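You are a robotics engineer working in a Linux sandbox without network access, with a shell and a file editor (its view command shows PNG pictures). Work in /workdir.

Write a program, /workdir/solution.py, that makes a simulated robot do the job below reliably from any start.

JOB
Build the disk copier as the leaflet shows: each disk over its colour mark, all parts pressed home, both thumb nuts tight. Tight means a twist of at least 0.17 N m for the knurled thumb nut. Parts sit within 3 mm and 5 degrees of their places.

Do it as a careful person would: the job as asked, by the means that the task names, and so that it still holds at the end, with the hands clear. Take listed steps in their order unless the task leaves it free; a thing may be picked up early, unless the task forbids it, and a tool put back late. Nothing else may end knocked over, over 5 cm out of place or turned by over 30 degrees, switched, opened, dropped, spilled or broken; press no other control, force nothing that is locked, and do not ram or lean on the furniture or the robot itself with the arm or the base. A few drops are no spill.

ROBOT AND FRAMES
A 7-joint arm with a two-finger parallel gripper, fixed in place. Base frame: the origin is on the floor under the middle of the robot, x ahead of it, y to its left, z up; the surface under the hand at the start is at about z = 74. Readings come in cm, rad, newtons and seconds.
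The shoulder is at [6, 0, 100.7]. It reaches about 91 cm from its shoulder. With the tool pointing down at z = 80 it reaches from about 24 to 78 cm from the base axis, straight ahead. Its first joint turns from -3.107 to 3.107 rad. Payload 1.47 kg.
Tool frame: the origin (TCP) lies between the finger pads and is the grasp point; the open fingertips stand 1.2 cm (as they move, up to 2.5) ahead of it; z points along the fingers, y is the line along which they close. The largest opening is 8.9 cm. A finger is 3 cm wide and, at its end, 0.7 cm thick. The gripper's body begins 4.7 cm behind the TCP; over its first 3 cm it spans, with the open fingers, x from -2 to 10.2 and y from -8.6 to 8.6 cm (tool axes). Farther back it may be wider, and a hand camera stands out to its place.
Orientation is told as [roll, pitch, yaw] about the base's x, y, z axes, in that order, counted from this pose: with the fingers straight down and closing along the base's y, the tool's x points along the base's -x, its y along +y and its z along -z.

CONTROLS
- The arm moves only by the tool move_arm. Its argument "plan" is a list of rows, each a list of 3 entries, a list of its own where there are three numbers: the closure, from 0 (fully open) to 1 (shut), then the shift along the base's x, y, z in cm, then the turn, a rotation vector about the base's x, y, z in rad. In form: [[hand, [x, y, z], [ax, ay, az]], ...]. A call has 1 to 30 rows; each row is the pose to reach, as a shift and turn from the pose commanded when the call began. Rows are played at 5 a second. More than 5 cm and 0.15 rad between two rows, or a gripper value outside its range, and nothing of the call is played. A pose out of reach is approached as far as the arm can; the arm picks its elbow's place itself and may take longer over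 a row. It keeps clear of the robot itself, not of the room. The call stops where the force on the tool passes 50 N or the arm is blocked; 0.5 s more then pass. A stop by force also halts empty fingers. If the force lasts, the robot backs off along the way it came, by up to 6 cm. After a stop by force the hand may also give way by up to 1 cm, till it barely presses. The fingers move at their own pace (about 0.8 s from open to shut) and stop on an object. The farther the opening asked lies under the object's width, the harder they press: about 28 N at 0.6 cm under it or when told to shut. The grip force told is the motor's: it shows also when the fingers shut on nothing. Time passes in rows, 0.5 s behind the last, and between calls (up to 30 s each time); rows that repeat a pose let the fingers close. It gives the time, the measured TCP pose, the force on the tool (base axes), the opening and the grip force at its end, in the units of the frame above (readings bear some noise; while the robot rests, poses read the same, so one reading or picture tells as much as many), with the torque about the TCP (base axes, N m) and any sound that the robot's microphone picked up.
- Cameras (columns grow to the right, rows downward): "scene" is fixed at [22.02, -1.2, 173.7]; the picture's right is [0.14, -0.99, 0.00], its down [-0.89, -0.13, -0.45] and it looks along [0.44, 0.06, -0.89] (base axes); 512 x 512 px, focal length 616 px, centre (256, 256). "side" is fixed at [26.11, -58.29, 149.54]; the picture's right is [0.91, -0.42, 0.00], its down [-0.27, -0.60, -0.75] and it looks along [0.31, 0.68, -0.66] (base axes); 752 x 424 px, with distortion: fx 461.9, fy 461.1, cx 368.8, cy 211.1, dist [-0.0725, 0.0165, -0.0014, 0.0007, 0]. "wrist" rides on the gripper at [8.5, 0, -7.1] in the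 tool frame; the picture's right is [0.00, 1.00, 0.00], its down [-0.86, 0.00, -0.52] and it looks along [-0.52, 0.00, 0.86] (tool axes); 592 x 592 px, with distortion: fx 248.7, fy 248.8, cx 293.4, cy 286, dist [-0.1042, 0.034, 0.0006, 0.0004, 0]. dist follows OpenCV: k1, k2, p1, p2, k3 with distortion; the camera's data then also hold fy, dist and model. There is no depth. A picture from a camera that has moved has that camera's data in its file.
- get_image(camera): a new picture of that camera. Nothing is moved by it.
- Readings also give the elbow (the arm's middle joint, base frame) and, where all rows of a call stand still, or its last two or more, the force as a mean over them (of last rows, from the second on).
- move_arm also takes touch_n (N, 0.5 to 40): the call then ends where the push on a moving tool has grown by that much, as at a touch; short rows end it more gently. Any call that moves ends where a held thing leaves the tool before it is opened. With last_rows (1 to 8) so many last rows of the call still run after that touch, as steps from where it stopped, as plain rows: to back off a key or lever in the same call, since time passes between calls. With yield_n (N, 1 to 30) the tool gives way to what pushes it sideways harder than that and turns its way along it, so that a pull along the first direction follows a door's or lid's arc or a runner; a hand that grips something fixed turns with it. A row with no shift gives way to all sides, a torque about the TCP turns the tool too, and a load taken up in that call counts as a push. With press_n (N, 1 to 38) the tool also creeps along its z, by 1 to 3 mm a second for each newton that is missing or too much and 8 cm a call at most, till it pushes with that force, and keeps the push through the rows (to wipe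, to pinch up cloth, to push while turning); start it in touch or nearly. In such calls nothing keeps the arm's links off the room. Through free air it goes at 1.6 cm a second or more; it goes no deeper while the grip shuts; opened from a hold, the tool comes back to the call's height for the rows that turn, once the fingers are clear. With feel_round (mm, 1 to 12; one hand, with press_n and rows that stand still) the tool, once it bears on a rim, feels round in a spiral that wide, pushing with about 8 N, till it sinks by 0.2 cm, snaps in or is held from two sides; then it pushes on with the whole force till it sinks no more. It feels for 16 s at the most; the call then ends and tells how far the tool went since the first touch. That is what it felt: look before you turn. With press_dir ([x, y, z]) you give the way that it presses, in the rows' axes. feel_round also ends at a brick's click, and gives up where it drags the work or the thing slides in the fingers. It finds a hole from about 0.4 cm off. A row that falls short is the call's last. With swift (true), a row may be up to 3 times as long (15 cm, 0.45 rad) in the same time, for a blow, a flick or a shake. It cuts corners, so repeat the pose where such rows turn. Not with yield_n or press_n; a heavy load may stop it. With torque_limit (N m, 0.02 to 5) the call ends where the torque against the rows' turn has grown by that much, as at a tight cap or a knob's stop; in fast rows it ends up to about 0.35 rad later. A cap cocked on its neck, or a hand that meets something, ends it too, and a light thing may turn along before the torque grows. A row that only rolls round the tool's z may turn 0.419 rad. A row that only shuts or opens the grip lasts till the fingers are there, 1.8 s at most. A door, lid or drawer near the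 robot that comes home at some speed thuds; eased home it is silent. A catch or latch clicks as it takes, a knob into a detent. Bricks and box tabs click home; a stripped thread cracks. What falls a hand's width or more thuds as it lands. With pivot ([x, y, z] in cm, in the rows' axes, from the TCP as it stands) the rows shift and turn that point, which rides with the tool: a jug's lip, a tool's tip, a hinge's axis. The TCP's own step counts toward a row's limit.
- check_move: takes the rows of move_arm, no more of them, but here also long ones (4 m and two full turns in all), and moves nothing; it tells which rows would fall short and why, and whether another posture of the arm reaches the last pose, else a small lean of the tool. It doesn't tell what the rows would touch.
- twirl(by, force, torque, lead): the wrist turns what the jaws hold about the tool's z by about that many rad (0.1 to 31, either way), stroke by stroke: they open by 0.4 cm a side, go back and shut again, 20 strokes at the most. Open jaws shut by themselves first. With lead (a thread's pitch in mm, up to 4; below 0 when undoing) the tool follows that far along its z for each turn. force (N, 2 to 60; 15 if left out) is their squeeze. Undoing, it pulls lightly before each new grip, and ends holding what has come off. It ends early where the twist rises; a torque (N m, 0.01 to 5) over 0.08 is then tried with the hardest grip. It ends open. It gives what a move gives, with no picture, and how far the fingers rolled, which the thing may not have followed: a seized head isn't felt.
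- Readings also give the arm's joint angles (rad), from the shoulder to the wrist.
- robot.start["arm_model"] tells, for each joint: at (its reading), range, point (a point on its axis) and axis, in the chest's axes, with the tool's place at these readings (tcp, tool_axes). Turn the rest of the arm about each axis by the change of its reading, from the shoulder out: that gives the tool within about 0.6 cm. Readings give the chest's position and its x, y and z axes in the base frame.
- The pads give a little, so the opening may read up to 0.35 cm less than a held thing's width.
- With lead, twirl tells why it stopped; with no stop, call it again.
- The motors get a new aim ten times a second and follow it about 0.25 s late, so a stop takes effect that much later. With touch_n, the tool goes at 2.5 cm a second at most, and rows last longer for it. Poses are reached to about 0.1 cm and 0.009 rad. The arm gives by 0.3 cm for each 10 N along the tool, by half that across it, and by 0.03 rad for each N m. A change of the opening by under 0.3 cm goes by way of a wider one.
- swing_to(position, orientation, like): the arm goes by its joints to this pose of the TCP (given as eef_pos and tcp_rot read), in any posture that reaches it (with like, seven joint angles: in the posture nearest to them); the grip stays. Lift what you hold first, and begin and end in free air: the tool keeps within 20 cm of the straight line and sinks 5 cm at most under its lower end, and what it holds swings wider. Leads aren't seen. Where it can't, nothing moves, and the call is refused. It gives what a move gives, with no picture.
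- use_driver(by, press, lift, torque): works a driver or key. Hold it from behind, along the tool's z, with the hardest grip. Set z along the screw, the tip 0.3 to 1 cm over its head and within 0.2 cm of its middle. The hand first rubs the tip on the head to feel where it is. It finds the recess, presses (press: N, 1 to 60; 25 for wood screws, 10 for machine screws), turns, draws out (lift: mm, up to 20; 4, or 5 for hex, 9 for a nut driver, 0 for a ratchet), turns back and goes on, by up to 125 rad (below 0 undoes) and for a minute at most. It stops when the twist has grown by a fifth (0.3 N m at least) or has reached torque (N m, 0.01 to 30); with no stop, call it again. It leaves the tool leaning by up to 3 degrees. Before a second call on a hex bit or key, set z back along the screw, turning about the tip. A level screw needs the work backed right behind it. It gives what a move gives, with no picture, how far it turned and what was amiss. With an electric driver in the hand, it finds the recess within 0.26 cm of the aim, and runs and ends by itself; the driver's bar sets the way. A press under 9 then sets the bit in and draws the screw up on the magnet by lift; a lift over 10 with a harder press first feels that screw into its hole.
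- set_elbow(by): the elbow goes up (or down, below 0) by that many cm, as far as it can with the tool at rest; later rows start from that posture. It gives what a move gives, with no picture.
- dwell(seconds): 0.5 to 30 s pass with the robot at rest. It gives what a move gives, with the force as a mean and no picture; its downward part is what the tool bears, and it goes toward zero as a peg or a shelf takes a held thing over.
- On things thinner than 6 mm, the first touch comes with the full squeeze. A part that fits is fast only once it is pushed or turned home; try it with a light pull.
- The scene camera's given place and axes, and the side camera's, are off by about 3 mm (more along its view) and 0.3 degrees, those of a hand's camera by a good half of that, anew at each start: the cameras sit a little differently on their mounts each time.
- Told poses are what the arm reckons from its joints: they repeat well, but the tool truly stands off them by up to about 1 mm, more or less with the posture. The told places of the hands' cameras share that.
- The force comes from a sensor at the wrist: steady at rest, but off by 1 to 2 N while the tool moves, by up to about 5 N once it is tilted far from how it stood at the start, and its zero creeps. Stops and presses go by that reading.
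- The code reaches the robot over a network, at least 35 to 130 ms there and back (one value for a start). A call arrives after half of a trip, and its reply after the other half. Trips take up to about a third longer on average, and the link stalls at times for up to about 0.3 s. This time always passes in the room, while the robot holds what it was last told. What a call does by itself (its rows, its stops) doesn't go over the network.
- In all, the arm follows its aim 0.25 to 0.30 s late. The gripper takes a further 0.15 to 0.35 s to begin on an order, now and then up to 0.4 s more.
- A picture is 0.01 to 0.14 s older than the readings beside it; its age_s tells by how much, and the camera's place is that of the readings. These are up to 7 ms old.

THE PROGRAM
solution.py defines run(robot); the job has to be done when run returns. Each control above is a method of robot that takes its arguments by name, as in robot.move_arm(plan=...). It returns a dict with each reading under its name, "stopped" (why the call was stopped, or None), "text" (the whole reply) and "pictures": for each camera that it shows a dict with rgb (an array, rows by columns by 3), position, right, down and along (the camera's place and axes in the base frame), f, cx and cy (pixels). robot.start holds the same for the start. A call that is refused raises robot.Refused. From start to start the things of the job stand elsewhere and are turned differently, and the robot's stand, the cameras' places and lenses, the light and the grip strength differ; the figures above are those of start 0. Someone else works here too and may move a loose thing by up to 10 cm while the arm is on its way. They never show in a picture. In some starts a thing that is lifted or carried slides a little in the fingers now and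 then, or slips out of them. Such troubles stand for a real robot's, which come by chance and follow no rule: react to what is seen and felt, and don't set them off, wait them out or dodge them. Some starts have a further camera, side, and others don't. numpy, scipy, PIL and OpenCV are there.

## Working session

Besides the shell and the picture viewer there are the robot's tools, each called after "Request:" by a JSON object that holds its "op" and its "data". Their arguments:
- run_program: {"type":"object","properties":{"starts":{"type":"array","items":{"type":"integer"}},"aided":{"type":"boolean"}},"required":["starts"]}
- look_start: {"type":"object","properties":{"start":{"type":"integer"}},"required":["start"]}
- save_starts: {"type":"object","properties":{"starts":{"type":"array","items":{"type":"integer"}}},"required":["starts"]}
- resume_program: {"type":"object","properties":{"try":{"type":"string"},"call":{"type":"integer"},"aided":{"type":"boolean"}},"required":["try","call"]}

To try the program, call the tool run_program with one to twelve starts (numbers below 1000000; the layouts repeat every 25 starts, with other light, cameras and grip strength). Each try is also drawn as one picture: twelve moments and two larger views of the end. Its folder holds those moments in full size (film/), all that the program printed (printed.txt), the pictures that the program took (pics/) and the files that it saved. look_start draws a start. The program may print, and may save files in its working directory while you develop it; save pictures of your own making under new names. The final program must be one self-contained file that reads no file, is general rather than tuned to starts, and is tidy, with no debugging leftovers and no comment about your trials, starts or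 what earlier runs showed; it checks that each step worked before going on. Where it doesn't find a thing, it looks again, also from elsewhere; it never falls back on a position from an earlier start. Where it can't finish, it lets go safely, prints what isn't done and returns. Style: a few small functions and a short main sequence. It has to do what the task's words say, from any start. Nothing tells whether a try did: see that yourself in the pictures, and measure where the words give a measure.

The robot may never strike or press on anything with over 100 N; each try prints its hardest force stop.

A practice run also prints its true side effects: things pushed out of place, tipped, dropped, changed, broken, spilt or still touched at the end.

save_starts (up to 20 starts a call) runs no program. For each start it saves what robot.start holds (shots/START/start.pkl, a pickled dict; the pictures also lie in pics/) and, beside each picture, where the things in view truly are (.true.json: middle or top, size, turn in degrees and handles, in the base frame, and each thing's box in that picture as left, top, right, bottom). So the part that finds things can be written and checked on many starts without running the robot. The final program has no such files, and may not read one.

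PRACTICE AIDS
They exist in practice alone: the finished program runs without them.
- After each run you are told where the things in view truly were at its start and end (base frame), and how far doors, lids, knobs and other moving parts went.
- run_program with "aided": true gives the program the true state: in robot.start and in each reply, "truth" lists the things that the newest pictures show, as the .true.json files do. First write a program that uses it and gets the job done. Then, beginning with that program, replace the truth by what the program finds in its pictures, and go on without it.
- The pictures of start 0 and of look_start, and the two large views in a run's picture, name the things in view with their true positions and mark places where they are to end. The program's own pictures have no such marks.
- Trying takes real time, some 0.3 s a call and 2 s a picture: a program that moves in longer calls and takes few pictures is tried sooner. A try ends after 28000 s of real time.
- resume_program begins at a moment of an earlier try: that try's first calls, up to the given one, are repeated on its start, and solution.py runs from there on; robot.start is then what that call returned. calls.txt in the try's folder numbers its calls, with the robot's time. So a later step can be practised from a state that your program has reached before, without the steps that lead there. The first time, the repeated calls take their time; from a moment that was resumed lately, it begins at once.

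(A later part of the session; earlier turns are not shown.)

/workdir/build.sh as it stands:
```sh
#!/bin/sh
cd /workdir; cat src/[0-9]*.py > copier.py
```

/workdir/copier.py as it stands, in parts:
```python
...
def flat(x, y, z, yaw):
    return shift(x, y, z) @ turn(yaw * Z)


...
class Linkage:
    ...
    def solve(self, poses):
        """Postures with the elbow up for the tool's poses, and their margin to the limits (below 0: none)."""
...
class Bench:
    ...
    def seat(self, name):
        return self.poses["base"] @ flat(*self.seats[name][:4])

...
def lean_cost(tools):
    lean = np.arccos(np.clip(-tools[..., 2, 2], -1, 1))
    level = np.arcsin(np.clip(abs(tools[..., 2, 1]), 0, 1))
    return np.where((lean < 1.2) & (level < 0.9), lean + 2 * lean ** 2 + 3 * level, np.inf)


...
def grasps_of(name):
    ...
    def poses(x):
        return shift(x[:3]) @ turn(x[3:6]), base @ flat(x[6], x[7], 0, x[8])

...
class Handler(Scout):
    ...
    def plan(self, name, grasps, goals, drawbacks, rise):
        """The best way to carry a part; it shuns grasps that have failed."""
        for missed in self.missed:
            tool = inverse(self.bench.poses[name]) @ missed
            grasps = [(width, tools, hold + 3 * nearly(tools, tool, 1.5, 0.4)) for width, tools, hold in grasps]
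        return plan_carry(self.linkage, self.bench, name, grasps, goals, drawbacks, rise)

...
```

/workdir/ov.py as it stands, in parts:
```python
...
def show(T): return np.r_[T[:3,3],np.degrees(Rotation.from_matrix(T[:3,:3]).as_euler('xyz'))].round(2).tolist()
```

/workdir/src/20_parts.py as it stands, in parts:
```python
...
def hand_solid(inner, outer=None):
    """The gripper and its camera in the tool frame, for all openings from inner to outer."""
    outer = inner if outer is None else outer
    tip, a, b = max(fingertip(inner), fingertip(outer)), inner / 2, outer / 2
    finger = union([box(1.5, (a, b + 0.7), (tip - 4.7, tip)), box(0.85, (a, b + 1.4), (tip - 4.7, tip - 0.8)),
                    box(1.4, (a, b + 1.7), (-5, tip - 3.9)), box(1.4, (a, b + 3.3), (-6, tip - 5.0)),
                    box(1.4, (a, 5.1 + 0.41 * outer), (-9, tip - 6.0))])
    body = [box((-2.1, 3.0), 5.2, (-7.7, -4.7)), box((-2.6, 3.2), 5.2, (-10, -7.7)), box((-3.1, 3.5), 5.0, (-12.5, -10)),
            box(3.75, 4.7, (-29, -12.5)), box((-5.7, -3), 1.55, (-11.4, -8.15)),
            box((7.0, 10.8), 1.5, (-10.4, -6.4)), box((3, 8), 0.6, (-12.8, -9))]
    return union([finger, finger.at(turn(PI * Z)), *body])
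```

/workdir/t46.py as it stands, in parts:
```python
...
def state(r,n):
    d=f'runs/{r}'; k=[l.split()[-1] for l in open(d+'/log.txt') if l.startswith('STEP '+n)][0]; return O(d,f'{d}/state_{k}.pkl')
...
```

```bash
cd /workdir && cat src/60_job.py src/70_main.py; cat dx.py full.py
```

```text
# ---------------------------------------------------------------- handling

NUDGES = [0.075 * np.sqrt(k) * np.array([np.cos(2.4 * k), np.sin(2.4 * k)]) for k in range(22)]
Goal = namedtuple("Goal", "holder place depth")      # a pose in a holder's frame, at the bottom of a slot that deep


class Handler(Scout):
    """Takes parts, carries them and leaves them."""

    def __init__(self, robot):
        super().__init__(robot)
        self.origin, self.width = None, 0      # where the held part came from, and the opening that holds it
        self.missed = []      # tool poses in which the fingers did not get a part

    def plan(self, name, grasps, goals, drawbacks, rise):
        """The best way to carry a part; it shuns grasps that have failed."""
        for missed in self.missed:
            tool = inverse(self.bench.poses[name]) @ missed
            grasps = [(width, tools, hold + 3 * nearly(tools, tool, 1.5, 0.4)) for width, tools, hold in grasps]
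        return plan_carry(self.linkage, self.bench, name, grasps, goals, drawbacks, rise)

    def pick(self, name, plan):
        """Looks at a part from above and from close by, and lifts it with the planned grasp."""
        arm, poses = self.arm, self.bench.poses
        self.travel(self.overhead(poses[name] @ plan.tool))
        arm.open(plan.width + REACH_IN)
        far = arm.look()
        self.sight(name, [far], 0.3)
        grip = poses[name] @ plan.tool
        self.travel(shift(0, 0, span(SHAPES[name].solid.at(poses[name]))[1] + 1 - apply(grip, 2.6 * Z)[2]) @ grip)
        near = arm.look()
        if name in LOOSE:
            self.sight(name, [near], 0.15)
        self.sight(name, [far, near], 0.15)
        grip = poses[name] @ plan.tool
        if not arm.move(grip, 1.0, touch_n=6):
            arm.open(0)
        if arm.closure < 1 or abs(arm.opening - plan.width) > 0.4:
            self.missed.append(grip)
            raise Trouble(f"the fingers did not get the {name}")
        error = inverse(grip) @ arm.pose
        tool = plan.tool @ shift(error[:3, 3] * (1, 0, 1)) @ turn(rotation_between(np.eye(4), error) * Y)
        self.held, self.grasp, self.width = name, inverse(tool), arm.opening
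        self.origin, self.bench.holders[name] = (poses[name], self.bench.holders[name]), None
        must(arm.rise(2.5, 0.8))

    def check_grasp(self, view):
        """Finds where the part is in the fingers, in case it has slid or swung."""
        shape, tool = SHAPES[self.held], self.arm.pose
        side, closing, along = tool[:3, :3].T
        ways = np.array([[*0.04 * closing, 0, 0, 0], [*0.04 * side, 0, 0, 0], [0, 0, 0.04, *0.005 * along],
                         [0, 0, 0.6, 0, 0, 0], [*0.3 * side, 0, 0, 0], [0, 0, 0, *0.1 * closing]])
        still, slid, swung = (fit(shape, tool @ self.grasp, [view], self.bench.solids(self.held), ways[:count],
                                  apply(tool, 1.5 * Z)) for count in (3, 4, 6))
        if max(still.share, slid.share, swung.share) < 0.34 and still.count:
            raise Trouble(f"the {self.held} does not show in the fingers as it should")
        if swung.share > max(1.35 * still.share, 1.35 * slid.share, 0.5):
            self.grasp = inverse(tool) @ swung.pose
        elif slid.share > 1.12 * still.share:
            self.slide((slid.pose - tool @ self.grasp)[2, 3])
        return still, slid, swung

    def slide(self, rise):
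        self.grasp = inverse(self.arm.pose) @ shift(0, 0, rise) @ self.arm.pose @ self.grasp

    def tool_over(self, goal, height, nudge=(0, 0)):
        return self.bench.poses[goal.holder] @ shift(nudge, height) @ goal.place @ inverse(self.grasp)

    def height_over(self, goal):
        return (self.arm.pose @ self.grasp - self.bench.poses[goal.holder] @ goal.place)[2, 3]

    def aim_at(self, holder, doubt):
        """Looks at the held part and at what it is to go into, unless it hides that."""
        view = self.arm.look()
        self.check_grasp(view)
        if self.held != "top bar":
            self.confirm(holder, [view], loose(doubt, 0.05 * doubt, 0.001))

    def hover(self, goal):
        """Carries the held part to just above a slot, taking aim on the way."""
        self.travel(self.overhead(self.tool_over(goal, goal.depth)))
        self.aim_at(goal.holder, 0.3)
        self.travel(self.tool_over(goal, goal.depth + 3.5))
        if self.arm.move(self.tool_over(goal, goal.depth + 1.5), 0.5, touch_n=6):
            must(self.arm.rise(1.5))
        self.aim_at(goal.holder, 0.1)

    def touch(self, goal, nudge, start=1.5):
        """Lets the held part down a little way into a slot; tells whether it met something."""
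        self.arm.move(self.tool_over(goal, goal.depth + start, nudge), touch_n=6)
        return self.arm.move(self.tool_over(goal, goal.depth - 0.7, nudge), 0.25, touch_n=4)

    def sidle(self, goal, nudge):
        """Leads a disk in corner first, pushing a wall that leans inward out of its way; tells whether it met something."""
        arm, corner = self.arm, shift(0, 3.5, 0)
        tilted = goal._replace(place=goal.place @ corner @ turn(-0.17 * X) @ inverse(corner))
        arm.move(self.tool_over(tilted, goal.depth + 1, nudge - 0.5 * Y[:2]), 1.5, touch_n=6)
        if arm.rise(-1.45, 0.25, touch_n=4):
            return True
        arm.move(self.tool_over(tilted, goal.depth - 0.45, nudge + 0.45 * Y[:2]), 0.1, touch_n=2.5)
        pivot = arm.aim @ self.grasp @ corner @ shift(0.4 * Z)
        upright = pivot @ turn(0.17 * X) @ inverse(pivot) @ arm.aim
        return arm.move(upright, 0.2, touch_n=4) or arm.move(self.tool_over(goal, goal.depth - 0.7, nudge), 0.1, touch_n=4)

    def goes_in(self, goal, nudge, enter, slack, force):
        """Tries once to push the held part down its slot, and takes it back up if it stays higher than the slack."""
        arm, heard = self.arm, self.arm.snaps
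        if not enter(goal, nudge) and self.height_over(goal) > 1:
            arm.rise(0.7 - self.height_over(goal), 0.4, touch_n=8)
        if self.height_over(goal) < 0.9 and arm.snaps == heard:
            arm.rise(-self.height_over(goal) - (0.6 if force else 0), 0.15, touch_n=force or 5)
        if arm.snaps > heard or self.height_over(goal) < slack:
            return True
        must(arm.rise(goal.depth + 1.5 - self.height_over(goal), 1.5))
        return False

    def feel_slide(self, goal):
        """Touches the held part down beside its slot, to learn how far it has slid in the fingers."""
        must(self.arm.rise(2.5, 1.5))
        if self.touch(goal, (0, 0.7 * np.sign(goal.place[1, 3] + 0.1)), 4):
            self.slide(goal.depth - self.height_over(goal))
            must(self.arm.rise(1.5))

    def lower(self, goal, force):
        """Puts the held part into a slot, and pushes it on to the bottom with a force; it feels for the way in."""
        self.hover(goal)
        if self.goes_in(goal, (0, 0), self.touch, 0.2, force):
            return
        if goal.depth > 1:
            self.feel_slide(goal)
        enter = self.sidle if goal.depth > 5 else self.touch
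        for nudge in NUDGES:
            if goal.depth < 1:
                self.aim_at(goal.holder, 0.1)
            if self.goes_in(goal, nudge, enter, np.clip(goal.depth - 0.7, 0.2, 0.9), force):
                return
        raise Trouble(f"the {self.held} does not go in")

    def release(self, pose, holder=None):
        """Leaves the held part at a pose, and lifts the fingers over it."""
        name, self.held = self.held, None
        self.arm.open(self.arm.opening + LET_GO)
        self.bench.put(name, pose, holder)
        must(self.arm.rise(span(SHAPES[name].solid.at(pose))[1] + 2 - apply(self.arm.aim, 2.6 * Z)[2], 1.5))

    def set_down(self, pose, holder=None):
        """Leaves the held part in a holder's slot, or on what lies under the pose."""
        if holder in ("rack", "tray"):
            place = inverse(self.bench.poses[holder]) @ pose
            self.lower(Goal(holder, place, SLAB - place[2, 3]), 4)
        else:
            self.travel(shift(0, 0, 1.5) @ pose @ inverse(self.grasp))
            self.check_grasp(self.arm.look())
            self.arm.move(shift(0, 0, -0.7) @ pose @ inverse(self.grasp), 0.25, touch_n=3)
        self.release(pose, holder)

    def set_aside(self, name):
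        """Leaves a part in its slot, or else on a free spot, upright if that can be done; tells whether it could."""
        sag = 0.6 if name in NUTS else 0      # a nut is so low that the fingertips may meet the table first
        for goals, holder in resting_places(self.bench, name, self.shoulder):
            drawbacks = np.zeros(len(goals)) if holder else righting_costs(self.linkage, self.bench, name, goals)
            goals, drawbacks = goals[drawbacks < np.inf], drawbacks[drawbacks < np.inf]
            plan = self.plan(name, grasps_of(name), shift(0, 0, sag) @ goals, drawbacks, 3)
            if plan.cost < np.inf:
                self.pick(name, plan)
                self.set_down(goals[plan.goal], holder)
                self.sight(name, [self.arm.look()], 0.4)
                return True
        return False

    def press(self, name):
        """Presses on a part's top with the shut fingertips; tells how far above its seat it stays."""
        arm, seat = self.arm, self.bench.seat(name)
        tools = np.array([seat @ turn(k * PI / 4 * Z) @ DOWN @ turn(lean * axis)
                          for k in range(8) for axis in (X, Y) for lean in np.arange(-4, 5) * 0.12])
        tips = box(1.5, 0.7, (fingertip(0), fingertip(0))).corners() @ tools[:, :3, :3].swapaxes(1, 2)
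        lowest = tips[..., 2:] < tips[..., 2:].min(1, keepdims=True) + 0.01
        tools[:, :3, 3] = apply(seat, top_of(SHAPES[name])) - (tips * lowest).sum(1) / lowest.sum(1)
        costs = tightness(self.linkage, tools, hand_solid(0), 3, self.bench.solids(name)) + lean_cost(tools)
        if costs.min() == np.inf:
            raise Trouble(f"the fingers cannot press the {name}")
        tool = tools[np.argmin(costs + 0.1 * np.linalg.norm(rotation_between(arm.aim, tools), axis=1))]
        self.travel(self.overhead(tool))
        arm.open(0)
        self.travel(shift(0, 0, 2.5) @ tool)
        heard = arm.snaps
        arm.rise(-3, 0.3, touch_n=4)
        if arm.snaps == heard:
            arm.rise(-2.5, 0.15, touch_n=20)
        left = arm.pose[2, 3] - tool[2, 3]
        must(arm.move(shift(0, 0, 2.5) @ tool))
        return left

    def let_go(self):
        """Puts back what the fingers still hold, or else sets it down where it is, and lifts the hand clear."""
        arm = self.arm
        if self.held and arm.opening > self.width - 0.15:
            try:
                self.set_down(*self.origin)
            except Trouble:
                if self.held and arm.opening > self.width - 0.15:
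                    arm.rise(TABLE - arm.aim[2, 3], 0.4, touch_n=4)
        if self.held:
            self.lost = arm.pose @ self.grasp
            self.bench.forget(self.held)
        self.held = None
        arm.open(arm.opening + LET_GO)
        arm.rise(5, 1.5)
        self.travel(self.overhead(arm.aim))


# ---------------------------------------------------------------- the job

AWKWARD = 7      # a plan that costs more than this is worth a new grasp on the way
ATTEMPTS = 6


class Job(Handler):
    """Fits the parts to the base."""

    def plan_fitting(self, name):
        """The plan that takes a part straight to its seat, its place there, and how far above that it is left."""
        seat = self.bench.seats[name]
        choices = [(flat(*seat[:4]) @ alike, early) for alike in SHAPES[name].alike for early in sorted({0, seat.glides})]
        goals = np.array([self.bench.poses["base"] @ shift(0, 0, early) @ place for place, early in choices])
        grasps = turning_grasps() if name in NUTS else grasps_of(name)
        plan = self.plan(name, grasps, goals, [early for _, early in choices], seat.mouth - seat.z + 2)
        return plan, *choices[plan.goal or 0]

    def make_way(self, name):
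        """Stands a part where it can be taken better, or else one of its neighbours; tells whether it could."""
        return any(self.set_aside(other) for other in [name] * self.bench.astray(name) + self.bench.neighbours(name, 10))

    def prepare(self, name):
        """Moves loose parts till there is a good way to take a part to its seat, and returns that way."""
        for moves in range(6):
            riders = [other for other in self.bench.neighbours(name, 0.6) if name == "top bar"
                      and span(SHAPES[other].solid.at(self.bench.poses[other]))[1] > TABLE + RESTS + 0.4]
            plan, place, early = self.plan_fitting(name)
            awkward = plan.cost == np.inf or (plan.cost > AWKWARD and self.bench.astray(name) and moves < 2)
            if not (riders or awkward) or not self.make_way([*riders, name][0]):
                break
        if plan.cost == np.inf:
            raise Trouble(f"the fingers cannot get at the {name}")
        return plan, place, early

    def bring(self, name):
        """Takes a part to its seat and leaves it there."""
        seat = self.bench.seats[name]
        for _ in range(3):
            plan, place, early = self.prepare(name)
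            self.pick(name, plan)
            if name not in NUTS:
                force = 0 if early else 12 if seat.snaps else 5
                self.lower(Goal("base", shift(0, 0, early) @ place, seat.mouth - seat.z - early), force)
            elif not self.start_thread(seat):
                self.set_down(*self.origin)
                self.bench.poses[name] = self.bench.poses[name] @ shift(1.2 * Z) @ turn(PI * X)      # it is upside down
                continue
            return self.release(self.bench.poses["base"] @ place, "base")
        raise Trouble(f"the {name} takes the thread neither way up")

    def wound_back(self, tool):
        """A pose of the tool, turned about its own axis so that the wrist has room for a stroke."""
        tools = np.array([tool @ turn(k * PI / 12 * Z) for k in range(24)])
        return tools[np.argmin(abs(self.linkage.solve(tools)[0][:, 6] + 1.3))]

    def start_thread(self, seat):
        """Sets the held nut on its stud and turns it till it withstands a light pull; False if it just slides over the stud."""
        arm, base = self.arm, self.bench.poses["base"]
        place = inverse(base) @ self.wound_back(base @ flat(*seat[:4]) @ inverse(self.grasp)) @ self.grasp
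        goal = Goal("base", flat(*seat[:3], heading(place[:3, 0])), seat.mouth - seat.z)
        self.hover(goal)
        for nudge in NUDGES:
            must(arm.move(self.tool_over(goal, goal.depth + 0.8, nudge)))
            arm.move(self.tool_over(goal, -0.1, nudge), 0.15, touch_n=4)
            if self.height_over(goal) < 0.25 and not arm.rise(1.5, 0.15, touch_n=6):
                return False
            turned = twist((arm.aim @ self.grasp)[:3, 3], np.array([0, 0, -0.1, 0, 0, -2.6])) @ arm.aim
            must(arm.move(turned))
            if arm.rise(0.8, 0.1, touch_n=3):
                must(arm.move(shift(0, 0, 0.05) @ turned))
                return True
        raise Trouble(f"the {self.held} does not take the thread")

    def tighten(self, name):
        """Runs a nut down its stud till the twist rises, and pulls it up well over the twist asked for."""
        arm, seat = self.arm, self.bench.seat(name)
        for turns in (4, 2, 2, 2, 2):
            tool = self.wound_back(seat @ shift(0, 0, 0.2 + fingertip(2.4) + PITCH * turns) @ DOWN)
            arm.open(2.4 + REACH_IN)
            self.travel(shift(0, 0, 3) @ tool)
            must(arm.move(tool, 1.0, touch_n=6))
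            tight = "twist" in (arm.twirl(2 * PI * turns, lead=10 * PITCH, torque=0.22) or "")
            if tight:
                arm.twirl(2.0, lead=10 * PITCH, torque=0.3)
            arm.open(2.4 + REACH_IN)
            must(arm.rise(3.5, 1.5))
            must(arm.move(arm.aim @ turn(-arm.joints[6] / 2 * Z)))
            if tight:
                return
        raise Trouble(f"the {name} does not get tight")

    def stands_proud(self, name):
        """Looks whether a part stands higher than its seat; it is trouble if it is not there at all."""
        match = self.refit(name, [self.arm.look()], loose(0.05, 0.01, 0.4, 0.005))
        if match.share < 0.35:
            raise Trouble(f"the {name} does not show in its seat")
        return (match.pose - self.bench.seat(name))[2, 3] > 0.3

    def secure(self, name, heard):
        """Makes sure that a part in its seat is home: heard to snap, seen to be down, pressed or screwed tight."""
        if name in NUTS:
            self.tighten(name)
            if self.stands_proud(name):
                raise Trouble(f"the {name} has not gone down")
        elif self.arm.snaps == heard and (self.bench.seats[name].snaps or self.stands_proud(name)):
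            if abs(self.press(name)) > 0.25 and self.arm.snaps == heard:
                raise Trouble(f"the {name} does not go home")

    def install(self, name):
        """Fits a part; after trouble it lets go, looks where things are and tries again."""
        heard = self.arm.snaps
        for attempt in range(ATTEMPTS):
            try:
                if attempt:
                    self.let_go()
                    self.look_again(name)
                if not self.bench.fitted(name):
                    self.bring(name)
                return self.secure(name, heard)
            except Trouble as trouble:
                print(f"Trouble with the {name}: {trouble}.")
        raise Trouble(f"the {name} could not be fitted")


def run(robot):
    job, undone = Job(robot), list(SEATS)
    try:
        job.get_bearings()
        while undone:
            job.install(undone[0])
            undone.pop(0)
        print("The copier is built, and both nuts are tight.")
    except Trouble as trouble:
        print(f"Stopped, since {trouble}. Not done: {', '.join(undone)}.")
    try:
        job.let_go()
    except Trouble as trouble:
        print(f"The hand is not clear: {trouble}.")
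"""dev: logging Job"""
import sys; sys.path.insert(0,'/workdir')
from tw import *
import copier
from dv import Log
from ov import show
import pickle,traceback,time,os
from tr import truth
KEY={'power module':'black power module','heat sink':'gold heat sink','fan':'square case fan','boot stick':'purple boot stick','dust filter':'white dust filter','base':'disk copier base','top bar':'top bar'}
def key(n): return KEY.get(n) or ('copier memory module' if 'memory' in n else 'ribbed guide wall' if 'wall' in n else n+' caddy')
def start_no():
    try: return int(os.getcwd().split('start')[-1].split('_')[0])
    except Exception: return None
def layout():
    d=os.getcwd(); n=start_no(); os.chdir('/workdir')
    try: return truth(n%25)
    finally: os.chdir(d)
class J(Job):
    def __init__(s,R):
        Job.__init__(s,R); s.R=R; s.say=R.say; s.looks=[]; s.npic=0; look=s.arm.look
        def look2():
            v=look(); s.npic+=1; v.k=s.npic; return v
        copier.print=lambda *a:(print(*a),s.say('PRINT',*a)); s.arm.look=look2; loc=copier.locate
        def locate2(shape,spot,sights,*a):
            t=time.process_time(); r=loc(shape,spot,sights,*a); n=[k for k in SHAPES if SHAPES[k] is shape][0]
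            s.say('locate',n,spot.round(1),len(sights),round(r[0],2),show(r[1]),*s.true(n,r[1]),'cpu',round(time.process_time()-t,1))
            s.looks.append((n,spot,[v.k for v,_ in sights],dict(s.bench.poses),[],s.arm.mount,s.white,r)); pickle.dump(s.looks,open('looks.pkl','wb')); return r
        copier.locate=locate2
    def true(s,n,pose):
        c=apply(pose,middle_of(SHAPES[n])); l=[t for t in s.R.truth or [] if t['name']==key(n)]
        if not l: return ()
        t=min(l,key=lambda t:np.linalg.norm(t['centre']-c)); return 'T',(t['centre']-c).round(2).tolist(),'yaw',round(float(np.degrees(wrap(2*(np.radians(t['yaw'])-heading(pose[:3,0])))/2)),1),'tilt',t['tilt']
    def refit(s,n,v,d,*a,**k):
        m=Job.refit(s,n,v,d,*a,**k); s.say('refit',n,show(inverse(s.bench.poses[n])@m.pose),round(m.share,2),m.count,*s.true(n,m.pose)); return m
    def colour_order(s,*a):
        r=Job.colour_order(s,*a); s.say('order',r[0],round(r[1],2)); return r
    def check_grasp(s,v):
        g=s.grasp; m=Job.check_grasp(s,v); s.say('inhand',show(inverse(g)@s.grasp) if g is not s.grasp else 'same',[round(x.share,2) for x in m or ()],'TAKEN' if g is not s.grasp else '',*s.true(s.held,s.arm.pose@s.grasp))
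    def lower(s,g,*a,**k):
        Job.lower(s,g,*a,**k); s.say('lowered',show(inverse(s.bench.poses[g.holder]@g.place)@s.arm.pose@s.grasp))
    def plan(s,n,*a):
        t=time.process_time(); p=Job.plan(s,n,*a); s.say('PLAN',n,round(p.cost,2),p.width,None if p.tool is None else show(p.tool@DOWN),p.goal,'cpu',round(time.process_time()-t,1)); return p
    def install(s,n):
        s.say('STEP',n,'call',s.R.n); s.dump(f'state_{s.R.n}.pkl'); Job.install(s,n)
    def look_again(s,n):
        s.say('AGAIN',n,'call',s.R.n); s.dump(f'state_{s.R.n}.pkl'); Job.look_again(s,n)
    def set_aside(s,n): s.say('ASIDE',n); return Job.set_aside(s,n)
    def stands_proud(s,n): s.say('PROUD?'); return Job.stands_proud(s,n)
    def survey(s,r):
        try: Job.survey(s,r)
        finally:
            for n,p in s.bench.poses.items():
                if n not in s.bench.slots or n=='top bar': s.say('AT',n,show(p),*s.true(n,p))
    def slide(s,r): s.say('slide',round(r,2)); Job.slide(s,r)
    def press(s,n):
        r=Job.press(s,n); s.say('pressed',r); return r
    def fresh(s,run):
        import glob; f=min(glob.glob(f'/workdir/runs/{run}/state_*.pkl'),key=lambda f:int(f.split('_')[-1][:-4])); aim=s.arm.aim; s.load(f); s.arm.aim=aim; s.arm.closure=0.0
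        s.travel(raised(s.linkage,aim,TABLE+HIGH))
    def dump(s,f='state.pkl'): pickle.dump((s.bench,s.arm.mount,s.arm.aim,s.arm.closure,s.held,s.grasp,s.white),open(f,'wb'))
    def load(s,f): s.bench,s.arm.mount,s.arm.aim,s.arm.closure,s.held,s.grasp,s.white=pickle.load(open(f,'rb')); s.arm.sure=False
def runner(main):
    def run(robot):
        R=Log(robot)
        try: main(R,R.say)
        except Exception: R.say(traceback.format_exc())
        import resource; R.say('cpu',round(time.process_time()),'MB',resource.getrusage(0).ru_maxrss//1024)
    return run
import sys; sys.path.insert(0,'/workdir')
from dx import *
def main(R,say):
    copier.Job=J; copier.ATTEMPTS=4; copier.run(R)
run=runner(main)
```

```bash
cd /workdir && cat t59.py t46.py; nproc; ls runs | tail -40
```

```text
from t46 import *
for r in sys.argv[2:]:
    for n in sys.argv[1].split(','):
        try: o=state(r,n)
        except Exception as e: print(r,n,'no state',e); continue
        o.bench.seats={k:SEATS[k]._replace(x=v[0]) for k,v in o.bench.seats.items()}
        t0=time.time(); p,place,early=o.plan_fitting(n)
        d=inverse(o.bench.poses['base'])@o.bench.poses[n]
        print(r,n,show(d),'cost',round(p.cost,1),'w',round(p.width,2),'tool',show(p.tool@DOWN) if p.tool is not None else None,'early',early,round(time.time()-t0,1),flush=True)
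"""offline: can fallen parts be taken to seat or home?"""
from dx import *
import pickle,sys,time,warnings; warnings.simplefilter('ignore')
class O(Job):
    def __init__(s,d,f):
        s.bench=pickle.load(open(f,'rb'))[0]; s.linkage=Linkage(pickle.load(open(f'shots/{int(d[-3:])%25}/start.pkl','rb'))); s.shoulder=s.linkage.points[0]; s.missed=[]
        s.arm=type('A',(),{'look':lambda s:None})()
    def pick(s,n,p): s.n=n; print('      ',n,round(p.cost,1),show(p.tool@DOWN),end=' -> ')
    def set_down(s,pose,h=None): s.bench.put(s.n,pose,h); print(show(pose),h)
    def sight(s,*a): pass
def state(r,n):
    d=f'runs/{r}'; k=[l.split()[-1] for l in open(d+'/log.txt') if l.startswith('STEP '+n)][0]; return O(d,f'{d}/state_{k}.pkl')
def drop(o,n,rng,atts):
    b=o.bench; home=b.poses[n][:3,3]; obs=b.solids(n)
    for _ in range(3000):
        xy=home[:2]+rng.normal(size=2)*9; A=turn(rng.uniform(-PI,PI)*Z)@ATTITUDES[rng.choice(atts)]
        z=TABLE+30-ray_hits(np.r_[xy,TABLE+30][None],-Z,obs)[0]
        if z>TABLE+2: continue
        p=resting(SHAPES[n],np.r_[xy,z],A); s=SHAPES[n].solid.at(shift(0.05*Z)@p)
        if gap(s.poses[None],s.halves,obs)[0]>0: return p
if __name__=='__main__':
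  rng=np.random.default_rng(1)
  for n,atts in (('yellow disk',[3,4]),('inner memory',[3,4]),('dust filter',[3,4]),('boot stick',[3,4]),('front wall',[1,2]),('fan',[3,4])):
    for r in sys.argv[1:]:
      for t in range(3):
        o=state(r,n); p=drop(o,n,rng,atts); o.bench.put(n,p); t0=time.time()
        a=o.plan_fitting(n)[0]
        h=np.inf
        if n in o.bench.slots:
            hp=o.bench.home(n)[0]; goals=np.array([hp@k for k in SHAPES[n].alike]); h=o.plan(n,grasps_of(n),goals,np.zeros(len(goals)),3).cost
        print(n,r,show(p),'seat',round(a.cost,1),'home',round(h,1),round(time.time()-t0),flush=True)
2
023_start326
023_start327
023_start328
023_start333
023_start335
023_start343
023_start346
023_start348
024_start326
024_start327
024_start328
024_start333
024_start335
024_start343
024_start346
024_start348
025_start326
025_start327
025_start328
025_start333
025_start335
025_start343
025_start346
025_start348
026_start404
026_start407
026_start412
026_start413
026_start414
026_start419
026_start420
026_start422
027_start500
027_start501
027_start502
027_start504
027_start505
027_start510
027_start520
027_start524
```

```bash
cd /workdir && (time python3 t59.py "inner memory,outer memory" 027_start510 023_start328 023_start343 026_start419 027_start500 027_start501 027_start502 027_start504 > /tmp/a.txt 2>&1 &) ; time python3 t59.py "power module,heat sink,fan,boot stick,dust filter,back wall,front wall,red disk,orange disk,yellow disk,green disk,blue disk,white disk,top bar,left nut,right nut" 023_start335 2>&1; cat /tmp/a.txt
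```

```text
023_start335 power module [25.25, -12.69, 1.08, -147.43, 89.96, -160.45] cost inf w 0 tool None early 0 1.0
023_start335 heat sink [-0.04, -41.52, -0.03, -0.01, 0.03, -32.29] cost 3.6 w 2.4 tool [-0.0, 0.6, 3.64, 0.0, 7.5, 90.0] early 0 1.6
023_start335 fan [-0.07, -13.62, -0.03, -0.05, 0.04, -82.13] cost 1.8 w 6.0 tool [-0.03, 0.0, 5.13, 0.0, -7.5, 0.0] early 0 2.0
023_start335 boot stick [2.34, -25.34, 0.98, -0.0, 0.04, -95.19] cost 3.7 w 1.64 tool [-1.01, 0.0, 4.65, 0.0, -15.0, 0.0] early 0 1.2
023_start335 dust filter [8.67, 16.27, 0.39, 0.07, 0.01, -4.08] cost 3.9 w 2.12 tool [-0.0, 0.0, 8.87, 0.0, -7.5, -180.0] early 0 2.3
023_start335 back wall [20.2, 15.44, 0.39, 0.0, 0.06, -94.15] cost 3.0 w 0.8 tool [-0.0, -0.2, 8.71, 0.0, 0.0, -180.0] early 0 0.4
023_start335 front wall [14.69, 15.79, 0.38, -0.0, 0.07, -94.23] cost 2.6 w 0.8 tool [-0.0, -0.2, 6.11, 0.0, 0.0, 0.0] early 0 0.4
023_start335 red disk [28.57, 13.7, 0.37, -0.02, 0.06, -93.96] cost 2.1 w 7.0 tool [-0.0, 0.0, 9.7, 0.0, 0.0, -180.0] early 0 1.1
023_start335 orange disk [29.09, 20.75, 0.38, -0.01, 0.05, -94.03] cost 5.8 w 7.0 tool [0.0, 0.0, 10.8, -0.0, -15.0, 180.0] early 1.3 1.8
023_start335 yellow disk [28.16, 8.74, 0.37, 0.02, 0.05, -94.29] cost 2.1 w 7.0 tool [0.8, 0.0, 9.3, 0.0, 0.0, -180.0] early 0 0.9
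023_start335 green disk [28.71, 15.97, 0.37, 0.02, 0.03, -94.14] cost 2.1 w 7.0 tool [0.8, 0.0, 9.3, 0.0, 0.0, -180.0] early 0 1.2
023_start335 blue disk [28.39, 11.19, 0.35, 0.02, 0.03, -94.14] cost 2.1 w 7.0 tool [0.8, 0.0, 9.3, 0.0, 0.0, -180.0] early 0 0.9
023_start335 white disk [28.85, 18.38, 0.34, 0.03, 0.02, -94.12] cost 2.5 w 7.0 tool [1.06, 0.0, 9.22, 0.0, -7.5, -180.0] early 0 1.2
023_start335 top bar [21.02, -8.28, 1.17, 0.14, 0.05, 90.77] cost 4.4 w 4.78 tool [-0.0, 0.0, 2.16, 0.0, 0.0, 0.0] early 0.6 0.7
023_start335 left nut [17.68, -25.07, 1.75, -0.06, 0.15, -16.06] cost 2.1 w 2.4 tool [0.0, 0.0, 2.75, 0.0, 0.0, 180.0] early 0 0.1
023_start335 right nut [19.06, -40.94, -0.04, -0.14, -0.06, -106.31] cost inf w 0 tool None early 0 0.0
027_start510 inner memory [18.12, -32.36, 0.8, 0.05, -0.01, -95.23] cost 6.6 w 6.8 tool [-0.57, 0.0, 3.62, 0.0, -15.0, 0.0] early 0 2.0
027_start510 outer memory [17.83, -36.35, 0.81, 0.07, -0.0, -95.32] cost 7.2 w 0.3 tool [0.0, -1.55, 4.2, 0.0, -15.0, 90.0] early 0 2.5
023_start328 inner memory [23.49, -21.88, 0.8, 0.01, -0.03, -88.62] cost 6.8 w 0.3 tool [0.0, -0.22, 5.11, 0.0, -7.5, 90.0] early 0 2.3
023_start328 outer memory [23.58, -25.77, 0.8, 0.0, -0.02, -88.69] cost 7.2 w 6.8 tool [-0.78, 0.0, 3.63, 0.0, 7.5, -180.0] early 0 1.8
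023_start343 inner memory [32.5, -16.08, 0.79, 0.02, 0.01, -81.41] cost 6.8 w 0.3 tool [0.0, -0.22, 5.11, 0.0, -7.5, 90.0] early 0 2.1
023_start343 outer memory [33.22, -19.97, 0.8, 0.05, 0.02, -81.26] cost 7.2 w 0.3 tool [-0.0, -0.9, 4.34, -0.0, -22.5, 90.0] early 0 1.9
026_start419 inner memory [12.03, -36.96, 0.77, -0.07, -0.03, -118.11] cost 5.6 w 6.8 tool [-0.5, 0.0, 3.41, 0.0, -7.5, 0.0] early 0 1.1
026_start419 outer memory [10.13, -40.44, 0.78, -0.07, -0.04, -118.25] cost 7.2 w 0.3 tool [-0.0, -0.9, 4.34, -0.0, -22.5, 90.0] early 0 1.7
027_start500 inner memory [22.43, 10.73, 0.81, -0.01, 0.02, 1.62] cost 4.2 w 6.8 tool [-0.5, 0.0, 3.46, 0.0, 0.0, 0.0] early 0 0.9
real	0m17.838s
user	0m15.262s
sys	0m2.482s
```

```bash
cd /workdir && cat /tmp/a.txt | tail -8; cat > t63.py <<'E'
from t46 import *
for r in sys.argv[1:]:
    for n in ('outer memory','inner memory'):
        o=state(r,n); seat=o.bench.seats[n]
        goals=np.array([o.bench.poses['base']@flat(*seat[:4])])
        for g in grasps_of(n):
            p=o.plan(n,[g],goals,[0],seat.mouth-seat.z+2)
            t=None if p.tool is None else p.tool
            ex=''
            if t is not None:
                for T in (o.bench.poses[n]@t, goals[0]@t):
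                    j,m=o.linkage.solve(T[None]); ex+=f' r={np.linalg.norm((T[:3,3]-o.shoulder)[:2]):.0f} m={m[0]:.2f} lean={lean_cost(T):.2f}'
                k=np.argmin(np.abs(g[1]-t).sum((1,2))); ex+=f' hold={g[2][k]:.2f}'
            print(r,n,round(g[0],1),round(p.cost,1),None if t is None else show(t@DOWN),ex,flush=True)
E
python3 t63.py 023_start328 023_start343 027_start510 026_start419
```

```text
027_start500 inner memory [22.43, 10.73, 0.81, -0.01, 0.02, 1.62] cost 4.2 w 6.8 tool [-0.5, 0.0, 3.46, 0.0, 0.0, 0.0] early 0 0.9
027_start500 outer memory [26.45, 10.79, 0.81, -0.01, -0.01, 1.58] cost 5.4 w 6.8 tool [-1.08, 0.0, 3.59, 0.0, -7.5, 0.0] early 0 1.0
027_start501 inner memory [35.39, 0.42, 0.8, -0.03, -0.0, -44.21] cost 3.6 w 6.8 tool [-0.5, 0.0, 3.46, 0.0, 0.0, 0.0] early 0 0.8
027_start501 outer memory [38.32, -2.3, 0.8, -0.03, -0.03, -44.03] cost 4.8 w 6.8 tool [-1.08, 0.0, 3.59, 0.0, -7.5, 0.0] early 0 0.7
027_start502 inner memory [-25.78, 24.58, 0.78, -0.06, 0.05, 89.46] cost 4.8 w 6.8 tool [-0.5, 0.0, 3.41, 0.0, -7.5, 0.0] early 0 0.7
027_start502 outer memory [-25.59, 28.66, 0.77, -0.06, 0.03, 89.59] cost 6.2 w 6.8 tool [-0.46, 0.0, 3.91, 0.0, -22.5, 0.0] early 0 1.2
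027_start504 inner memory [24.71, 9.52, 0.77, 0.01, 0.07, -3.11] cost 3.6 w 6.8 tool [-0.5, 0.0, 3.46, 0.0, 0.0, 0.0] early 0 0.5
027_start504 outer memory [28.7, 9.37, 0.77, -0.01, 0.04, -3.14] cost 4.8 w 6.8 tool [-1.08, 0.0, 3.59, 0.0, -7.5, 0.0] early 0 0.7
023_start328 outer memory 6.8 7.2 [-0.78, 0.0, 3.63, 0.0, 7.5, -180.0]  r=69 m=0.52 lean=0.17 r=47 m=0.30 lean=0.17 hold=4.12
023_start328 outer memory 0.3 7.2 [-0.0, -0.9, 4.34, -0.0, -22.5, 90.0]  r=69 m=0.30 lean=0.70 r=48 m=0.69 lean=0.70 hold=4.04
023_start328 inner memory 6.8 inf None 
023_start328 inner memory 0.3 6.8 [0.0, -0.22, 5.11, 0.0, -7.5, 90.0]  r=68 m=0.33 lean=0.17 r=46 m=0.55 lean=0.17 hold=6.01
023_start343 outer memory 6.8 7.5 [-0.78, 0.0, 3.63, 0.0, 7.5, -180.0]  r=69 m=0.54 lean=0.17 r=40 m=0.23 lean=0.17 hold=4.12
023_start343 outer memory 0.3 7.2 [-0.0, -0.9, 4.34, -0.0, -22.5, 90.0]  r=69 m=0.32 lean=0.70 r=41 m=0.63 lean=0.70 hold=4.04
023_start343 inner memory 6.8 inf None 
023_start343 inner memory 0.3 6.8 [0.0, -0.22, 5.11, 0.0, -7.5, 90.0]  r=68 m=0.38 lean=0.17 r=39 m=0.49 lean=0.16 hold=6.01
027_start510 outer memory 6.8 7.3 [-0.78, 0.0, 3.63, 0.0, 7.5, -180.0]  r=65 m=0.70 lean=0.17 r=45 m=0.27 lean=0.17 hold=4.12
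027_start510 outer memory 0.3 7.2 [0.0, -1.55, 4.2, 0.0, -15.0, 90.0]  r=64 m=0.38 lean=0.40 r=46 m=0.56 lean=0.40 hold=4.55
027_start510 inner memory 6.8 6.6 [-0.57, 0.0, 3.62, 0.0, -15.0, 0.0]  r=63 m=0.63 lean=0.40 r=43 m=0.05 lean=0.40 hold=3.91
027_start510 inner memory 0.3 6.8 [-0.0, 0.22, 5.11, 0.0, -7.5, -90.0]  r=64 m=0.63 lean=0.17 r=44 m=0.53 lean=0.17 hold=6.01
026_start419 outer memory 6.8 8.4 [-1.41, 0.0, 3.65, 0.0, -15.0, 0.0]  r=73 m=0.10 lean=0.40 r=48 m=0.13 lean=0.40 hold=5.30
026_start419 outer memory 0.3 7.2 [-0.0, -0.9, 4.34, -0.0, -22.5, 90.0]  r=73 m=0.38 lean=0.70 r=49 m=0.83 lean=0.70 hold=4.04
026_start419 inner memory 6.8 5.6 [-0.5, 0.0, 3.41, 0.0, -7.5, 0.0]  r=72 m=0.10 lean=0.17 r=47 m=0.30 lean=0.17 hold=3.41
026_start419 inner memory 0.3 6.8 [0.0, -0.22, 5.11, -0.0, 7.5, -90.0]  r=72 m=0.40 lean=0.17 r=47 m=0.61 lean=0.17 hold=6.01
```

```bash
cd /workdir && sed -i 's/(a, b + 1.4), (tip - 4.7, tip - 0.8)/(a, b + 1.4), (tip - 4.7, tip - 1.0)/' src/20_parts.py && ./build.sh && python3 t63.py 023_start328 023_start343 027_start510 026_start419 | grep inner; grep -n -A32 "STEP inner" runs/027_start510/log.txt | cut -c1-260
```

```text
023_start328 inner memory 6.8 inf None 
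023_start328 inner memory 0.3 5.8 [0.0, -0.2, 4.91, 0.0, -7.5, 90.0]  r=68 m=0.33 lean=0.17 r=46 m=0.54 lean=0.17 hold=5.01
023_start343 inner memory 6.8 inf None 
023_start343 inner memory 0.3 5.8 [0.0, -0.2, 4.91, -0.0, 7.5, -90.0]  r=68 m=0.67 lean=0.17 r=39 m=0.48 lean=0.16 hold=5.01
027_start510 inner memory 6.8 6.6 [-0.57, 0.0, 3.62, 0.0, -15.0, 0.0]  r=63 m=0.63 lean=0.40 r=43 m=0.05 lean=0.40 hold=3.91
027_start510 inner memory 0.3 5.8 [-0.0, 0.2, 4.91, 0.0, -7.5, -90.0]  r=64 m=0.63 lean=0.17 r=44 m=0.53 lean=0.17 hold=5.01
026_start419 inner memory 6.8 5.6 [-0.5, 0.0, 3.41, 0.0, -7.5, 0.0]  r=72 m=0.10 lean=0.17 r=47 m=0.30 lean=0.17 hold=3.41
026_start419 inner memory 0.3 5.8 [0.0, -0.2, 4.91, -0.0, 7.5, -90.0]  r=72 m=0.40 lean=0.17 r=47 m=0.61 lean=0.17 hold=5.01
445:STEP inner memory call 339
446-PLAN inner memory 5.77 0.3 [0.0, 0.0, 4.48, 0.0, 0.0, 90.0] 0 cpu 2.0
447-  #340 move_arm {'n': 19, 'd': [12.84, -29.91, 9.71]} t 876.6 [64.18, -25.23, 93.9] F [-0.3, 0.0, 0.1] M [-0.01, -0.06, 0.01] o 0.81 0.0 J [-0.188, 0.618, -0.321, 1.29, 0.19, 1.26, 2.651]
448-  #341 swing_to {} t 877.6 [64.14, -25.14, 93.93] F [-0.5, -0.3, 0.0] M [0.04, -0.08, 0.02] o 0.81 0.1 J [-0.365, 0.604, -0.061, 1.281, 0.033, 1.264, 2.735]
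449-  #342 move_arm {'n': 3, 'd': [0.0, 0.0, 0.0]} t 878.8 [64.17, -25.17, 93.89] F [-0.2, 0.0, 0.1] M [-0.01, -0.05, 0.02] o 1.09 0.1
450-  #343 pic wrist
451-refit tray [0.01, 0.06, -0.0, -0.0, 0.0, 0.01] 0.97 200
452-refit inner memory [-0.01, 0.0, 0.0, -0.0, 0.01, 0.0] 0.58 241 T [0.06, 0.0, -0.0] yaw 0.0 tilt 0
453-  #344 move_arm {'n': 6, 'd': [0.06, -0.01, -12.51]} t 880.9 [64.19, -25.19, 81.37] F [-0.2, -0.6, -0.3] M [0.08, -0.05, 0.01] o 1.09 0.1
454-  #345 pic wrist
455-refit tray [-0.01, 0.0, -0.0, -0.01, 0.0, 0.04] 0.94 359
456-refit inner memory [-0.01, 0.01, 0.0, -0.01, 0.03, 0.01] 0.61 438 T [0.05, -0.01, -0.0] yaw -0.0 tilt 0
457-  #346 move_arm {'touch_n': 6, 'n': 5, 'd': [0.01, 0.01, -2.12]} t 883.2 [64.26, -25.22, 79.29] F [-0.5, -0.3, 0.0] M [0.04, -0.08, 0.01] o 1.09 0.1
458-  #347 move_arm {'n': 3, 'd': [0.0, 0.0, 0.0]} t 884.7 [64.26, -25.2, 79.29] F [-0.1, 0.1, -0.2] M [0.05, -0.03, 0.0] o 0.31 18.1
459-  #348 move_arm {'n': 6, 'd': [0.0, 0.0, 2.5]} t 886.5 [64.23, -25.2, 81.78] F [-0.1, -0.3, 0.1] M [0.04, -0.03, 0.01] o 0.31 18.4
460-  #349 move_arm {'n': 19, 'd': [-14.93, 31.36, 14.11]} t 891.0 [49.29, 6.15, 95.88] F [0.0, 0.1, 0.2] M [-0.02, -0.02, 0.01] o 0.31 18.2 J [-0.089, -0.098, 0.223, 2.171, 0.024, 1.068, 1.621]
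461-  #350 swing_to {} t 892.0 [49.31, 6.14, 95.89] F [-0.3, -0.1, 0.1] M [0.0, -0.05, 0.02] o 0.31 18.4 J [0.044, -0.096, 0.094, 2.171, 0.01, 1.068, 1.634]
462-  #351 pic wrist
463-inhand same [0.6, 0.6, 0.61]  T [-0.0, 0.06, -0.0] yaw -0.1 tilt 0
464-refit base [0.03, -0.01, -0.0, 0.0, -0.01, 0.07] 0.82 610 T [-0.07, 0.06, -0.05] yaw -0.3 tilt 0
465-  #352 move_arm {'n': 6, 'd': [0.03, -0.0, -10.7]} t 894.3 [49.37, 6.15, 85.18] F [-0.5, -0.4, 0.1] M [0.04, -0.1, 0.01] o 0.31 17.9
466-  #353 move_arm {'touch_n': 6, 'n': 7, 'd': [-0.0, -0.0, -2.0]} t 896.3 [49.39, 6.18, 83.16] F [-0.5, -0.1, -0.1] M [0.01, -0.09, 0.02] o 0.31 18.2
467-  #354 pic wrist
468-inhand same [0.55, 0.56, 0.55]  T [0.02, 0.02, 0.03] yaw -0.1 tilt 0
469-refit base [-0.03, 0.04, 0.0, 0.0, 0.02, 0.01] 0.83 468 T [-0.04, 0.02, -0.05] yaw -0.3 tilt 0
470-  #355 move_arm {'touch_n': 6, 'n': 3, 'd': [-0.03, 0.04, -0.0]} t 897.9 [49.33, 6.23, 83.15] F [-0.3, -0.2, 0.2] M [0.03, -0.06, 0.02] o 0.31 18.3
471-  #356 move_arm {'touch_n': 4, 'n': 11, 'd': [-0.0, -0.0, -2.2]} t 900.5 [49.34, 6.19, 81.18] F [0.2, -0.1, -1.5] M [-0.03, -0.13, 0.01] o 0.31 18.1 heard: snap stopped in row 10: touch the
472-lowered [0.01, -0.02, -0.0, 0.02, 0.08, -0.2]
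473-  #357 move_arm {'n': 3, 'd': [0.0, 0.0, 0.0]} t 902.2 [49.34, 6.17, 81.29] F [-0.5, 0.0, 0.0] M [-0.01, -0.09, 0.01] o 0.81 0.1 heard: pop
474-  #358 move_arm {'n': 5, 'd': [0.0, 0.0, 3.12]} t 903.8 [49.32, 6.19, 84.42] F [-0.5, 0.1, -0.2] M [-0.02, -0.08, 0.01] o 0.81 0.0
475-STEP fan call 358
476-PLAN fan 1.84 6.0 [0.03, 0.0, 5.13, 0.0, -7.5, -180.0] 0 cpu 1.4
477-  #359 move_arm {'n': 9, 'd': [-4.58, -14.04, 9.79]} t 908.6 [44.77, -7.86, 94.21] F [-0.5, -0.2, 0.1] M [0.02, -0.1, 0.0] o 0.81 0.1
```

```bash
cd /workdir; ls runs/027_start510 | head -50; grep -l "heard: pop" runs/*/log.txt; grep -h "heard: pop" runs/*/log.txt | cut -c1-220; grep -n "outer memory\|copier memory" runs/027_start510/log.txt | tail -5 | cut -c1-200
```

```text
calls.txt
film
film.png
log.txt
looks.pkl
pics
printed.txt
solution.py
state_141.pkl
state_182.pkl
state_297.pkl
state_316.pkl
state_339.pkl
state_358.pkl
state_378.pkl
state_398.pkl
state_418.pkl
state_438.pkl
state_458.pkl
state_479.pkl
state_506.pkl
state_526.pkl
state_546.pkl
state_566.pkl
state_586.pkl
state_605.pkl
state_651.pkl
state_737.pkl
runs/021_start305/log.txt
runs/021_start317/log.txt
runs/027_start510/log.txt
  #92 move_arm {'touch_n': 20, 'n': 19, 'd': [0.0, 0.0, -2.5]} t 167.2 [51.13, -11.29, 86.34] F [-0.2, 0.2, 1.1] M [-0.02, -0.02, -0.01] o 0.0 22.9 heard: pop stopped in row 10: touch the
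  #71 move_arm {'touch_n': 4, 'n': 13, 'd': [0.0, 0.0, -3.0]} t 136.7 [44.94, -0.16, 86.21] F [0.2, -0.3, 0.4] M [0.03, 0.02, 0.0] o 0.0 21.5 heard: pop stopped in row 12: touch the
  #357 move_arm {'n': 3, 'd': [0.0, 0.0, 0.0]} t 902.2 [49.34, 6.17, 81.29] F [-0.5, 0.0, 0.0] M [-0.01, -0.09, 0.01] o 0.81 0.1 heard: pop
411:STEP outer memory call 316
412:PLAN outer memory 7.25 0.3 [0.0, -1.55, 4.2, 0.0, -15.0, 90.0] 0 cpu 2.1
418:refit outer memory [-0.01, 0.0, 0.0, -0.0, -0.04, -0.01] 0.57 234 T [0.08, -0.01, -0.01] yaw 0.0 tilt 1
422:refit outer memory [-0.03, 0.0, 0.0, -0.01, -0.07, -0.01] 0.6 426 T [0.08, -0.06, -0.01] yaw 0.0 tilt 1
```

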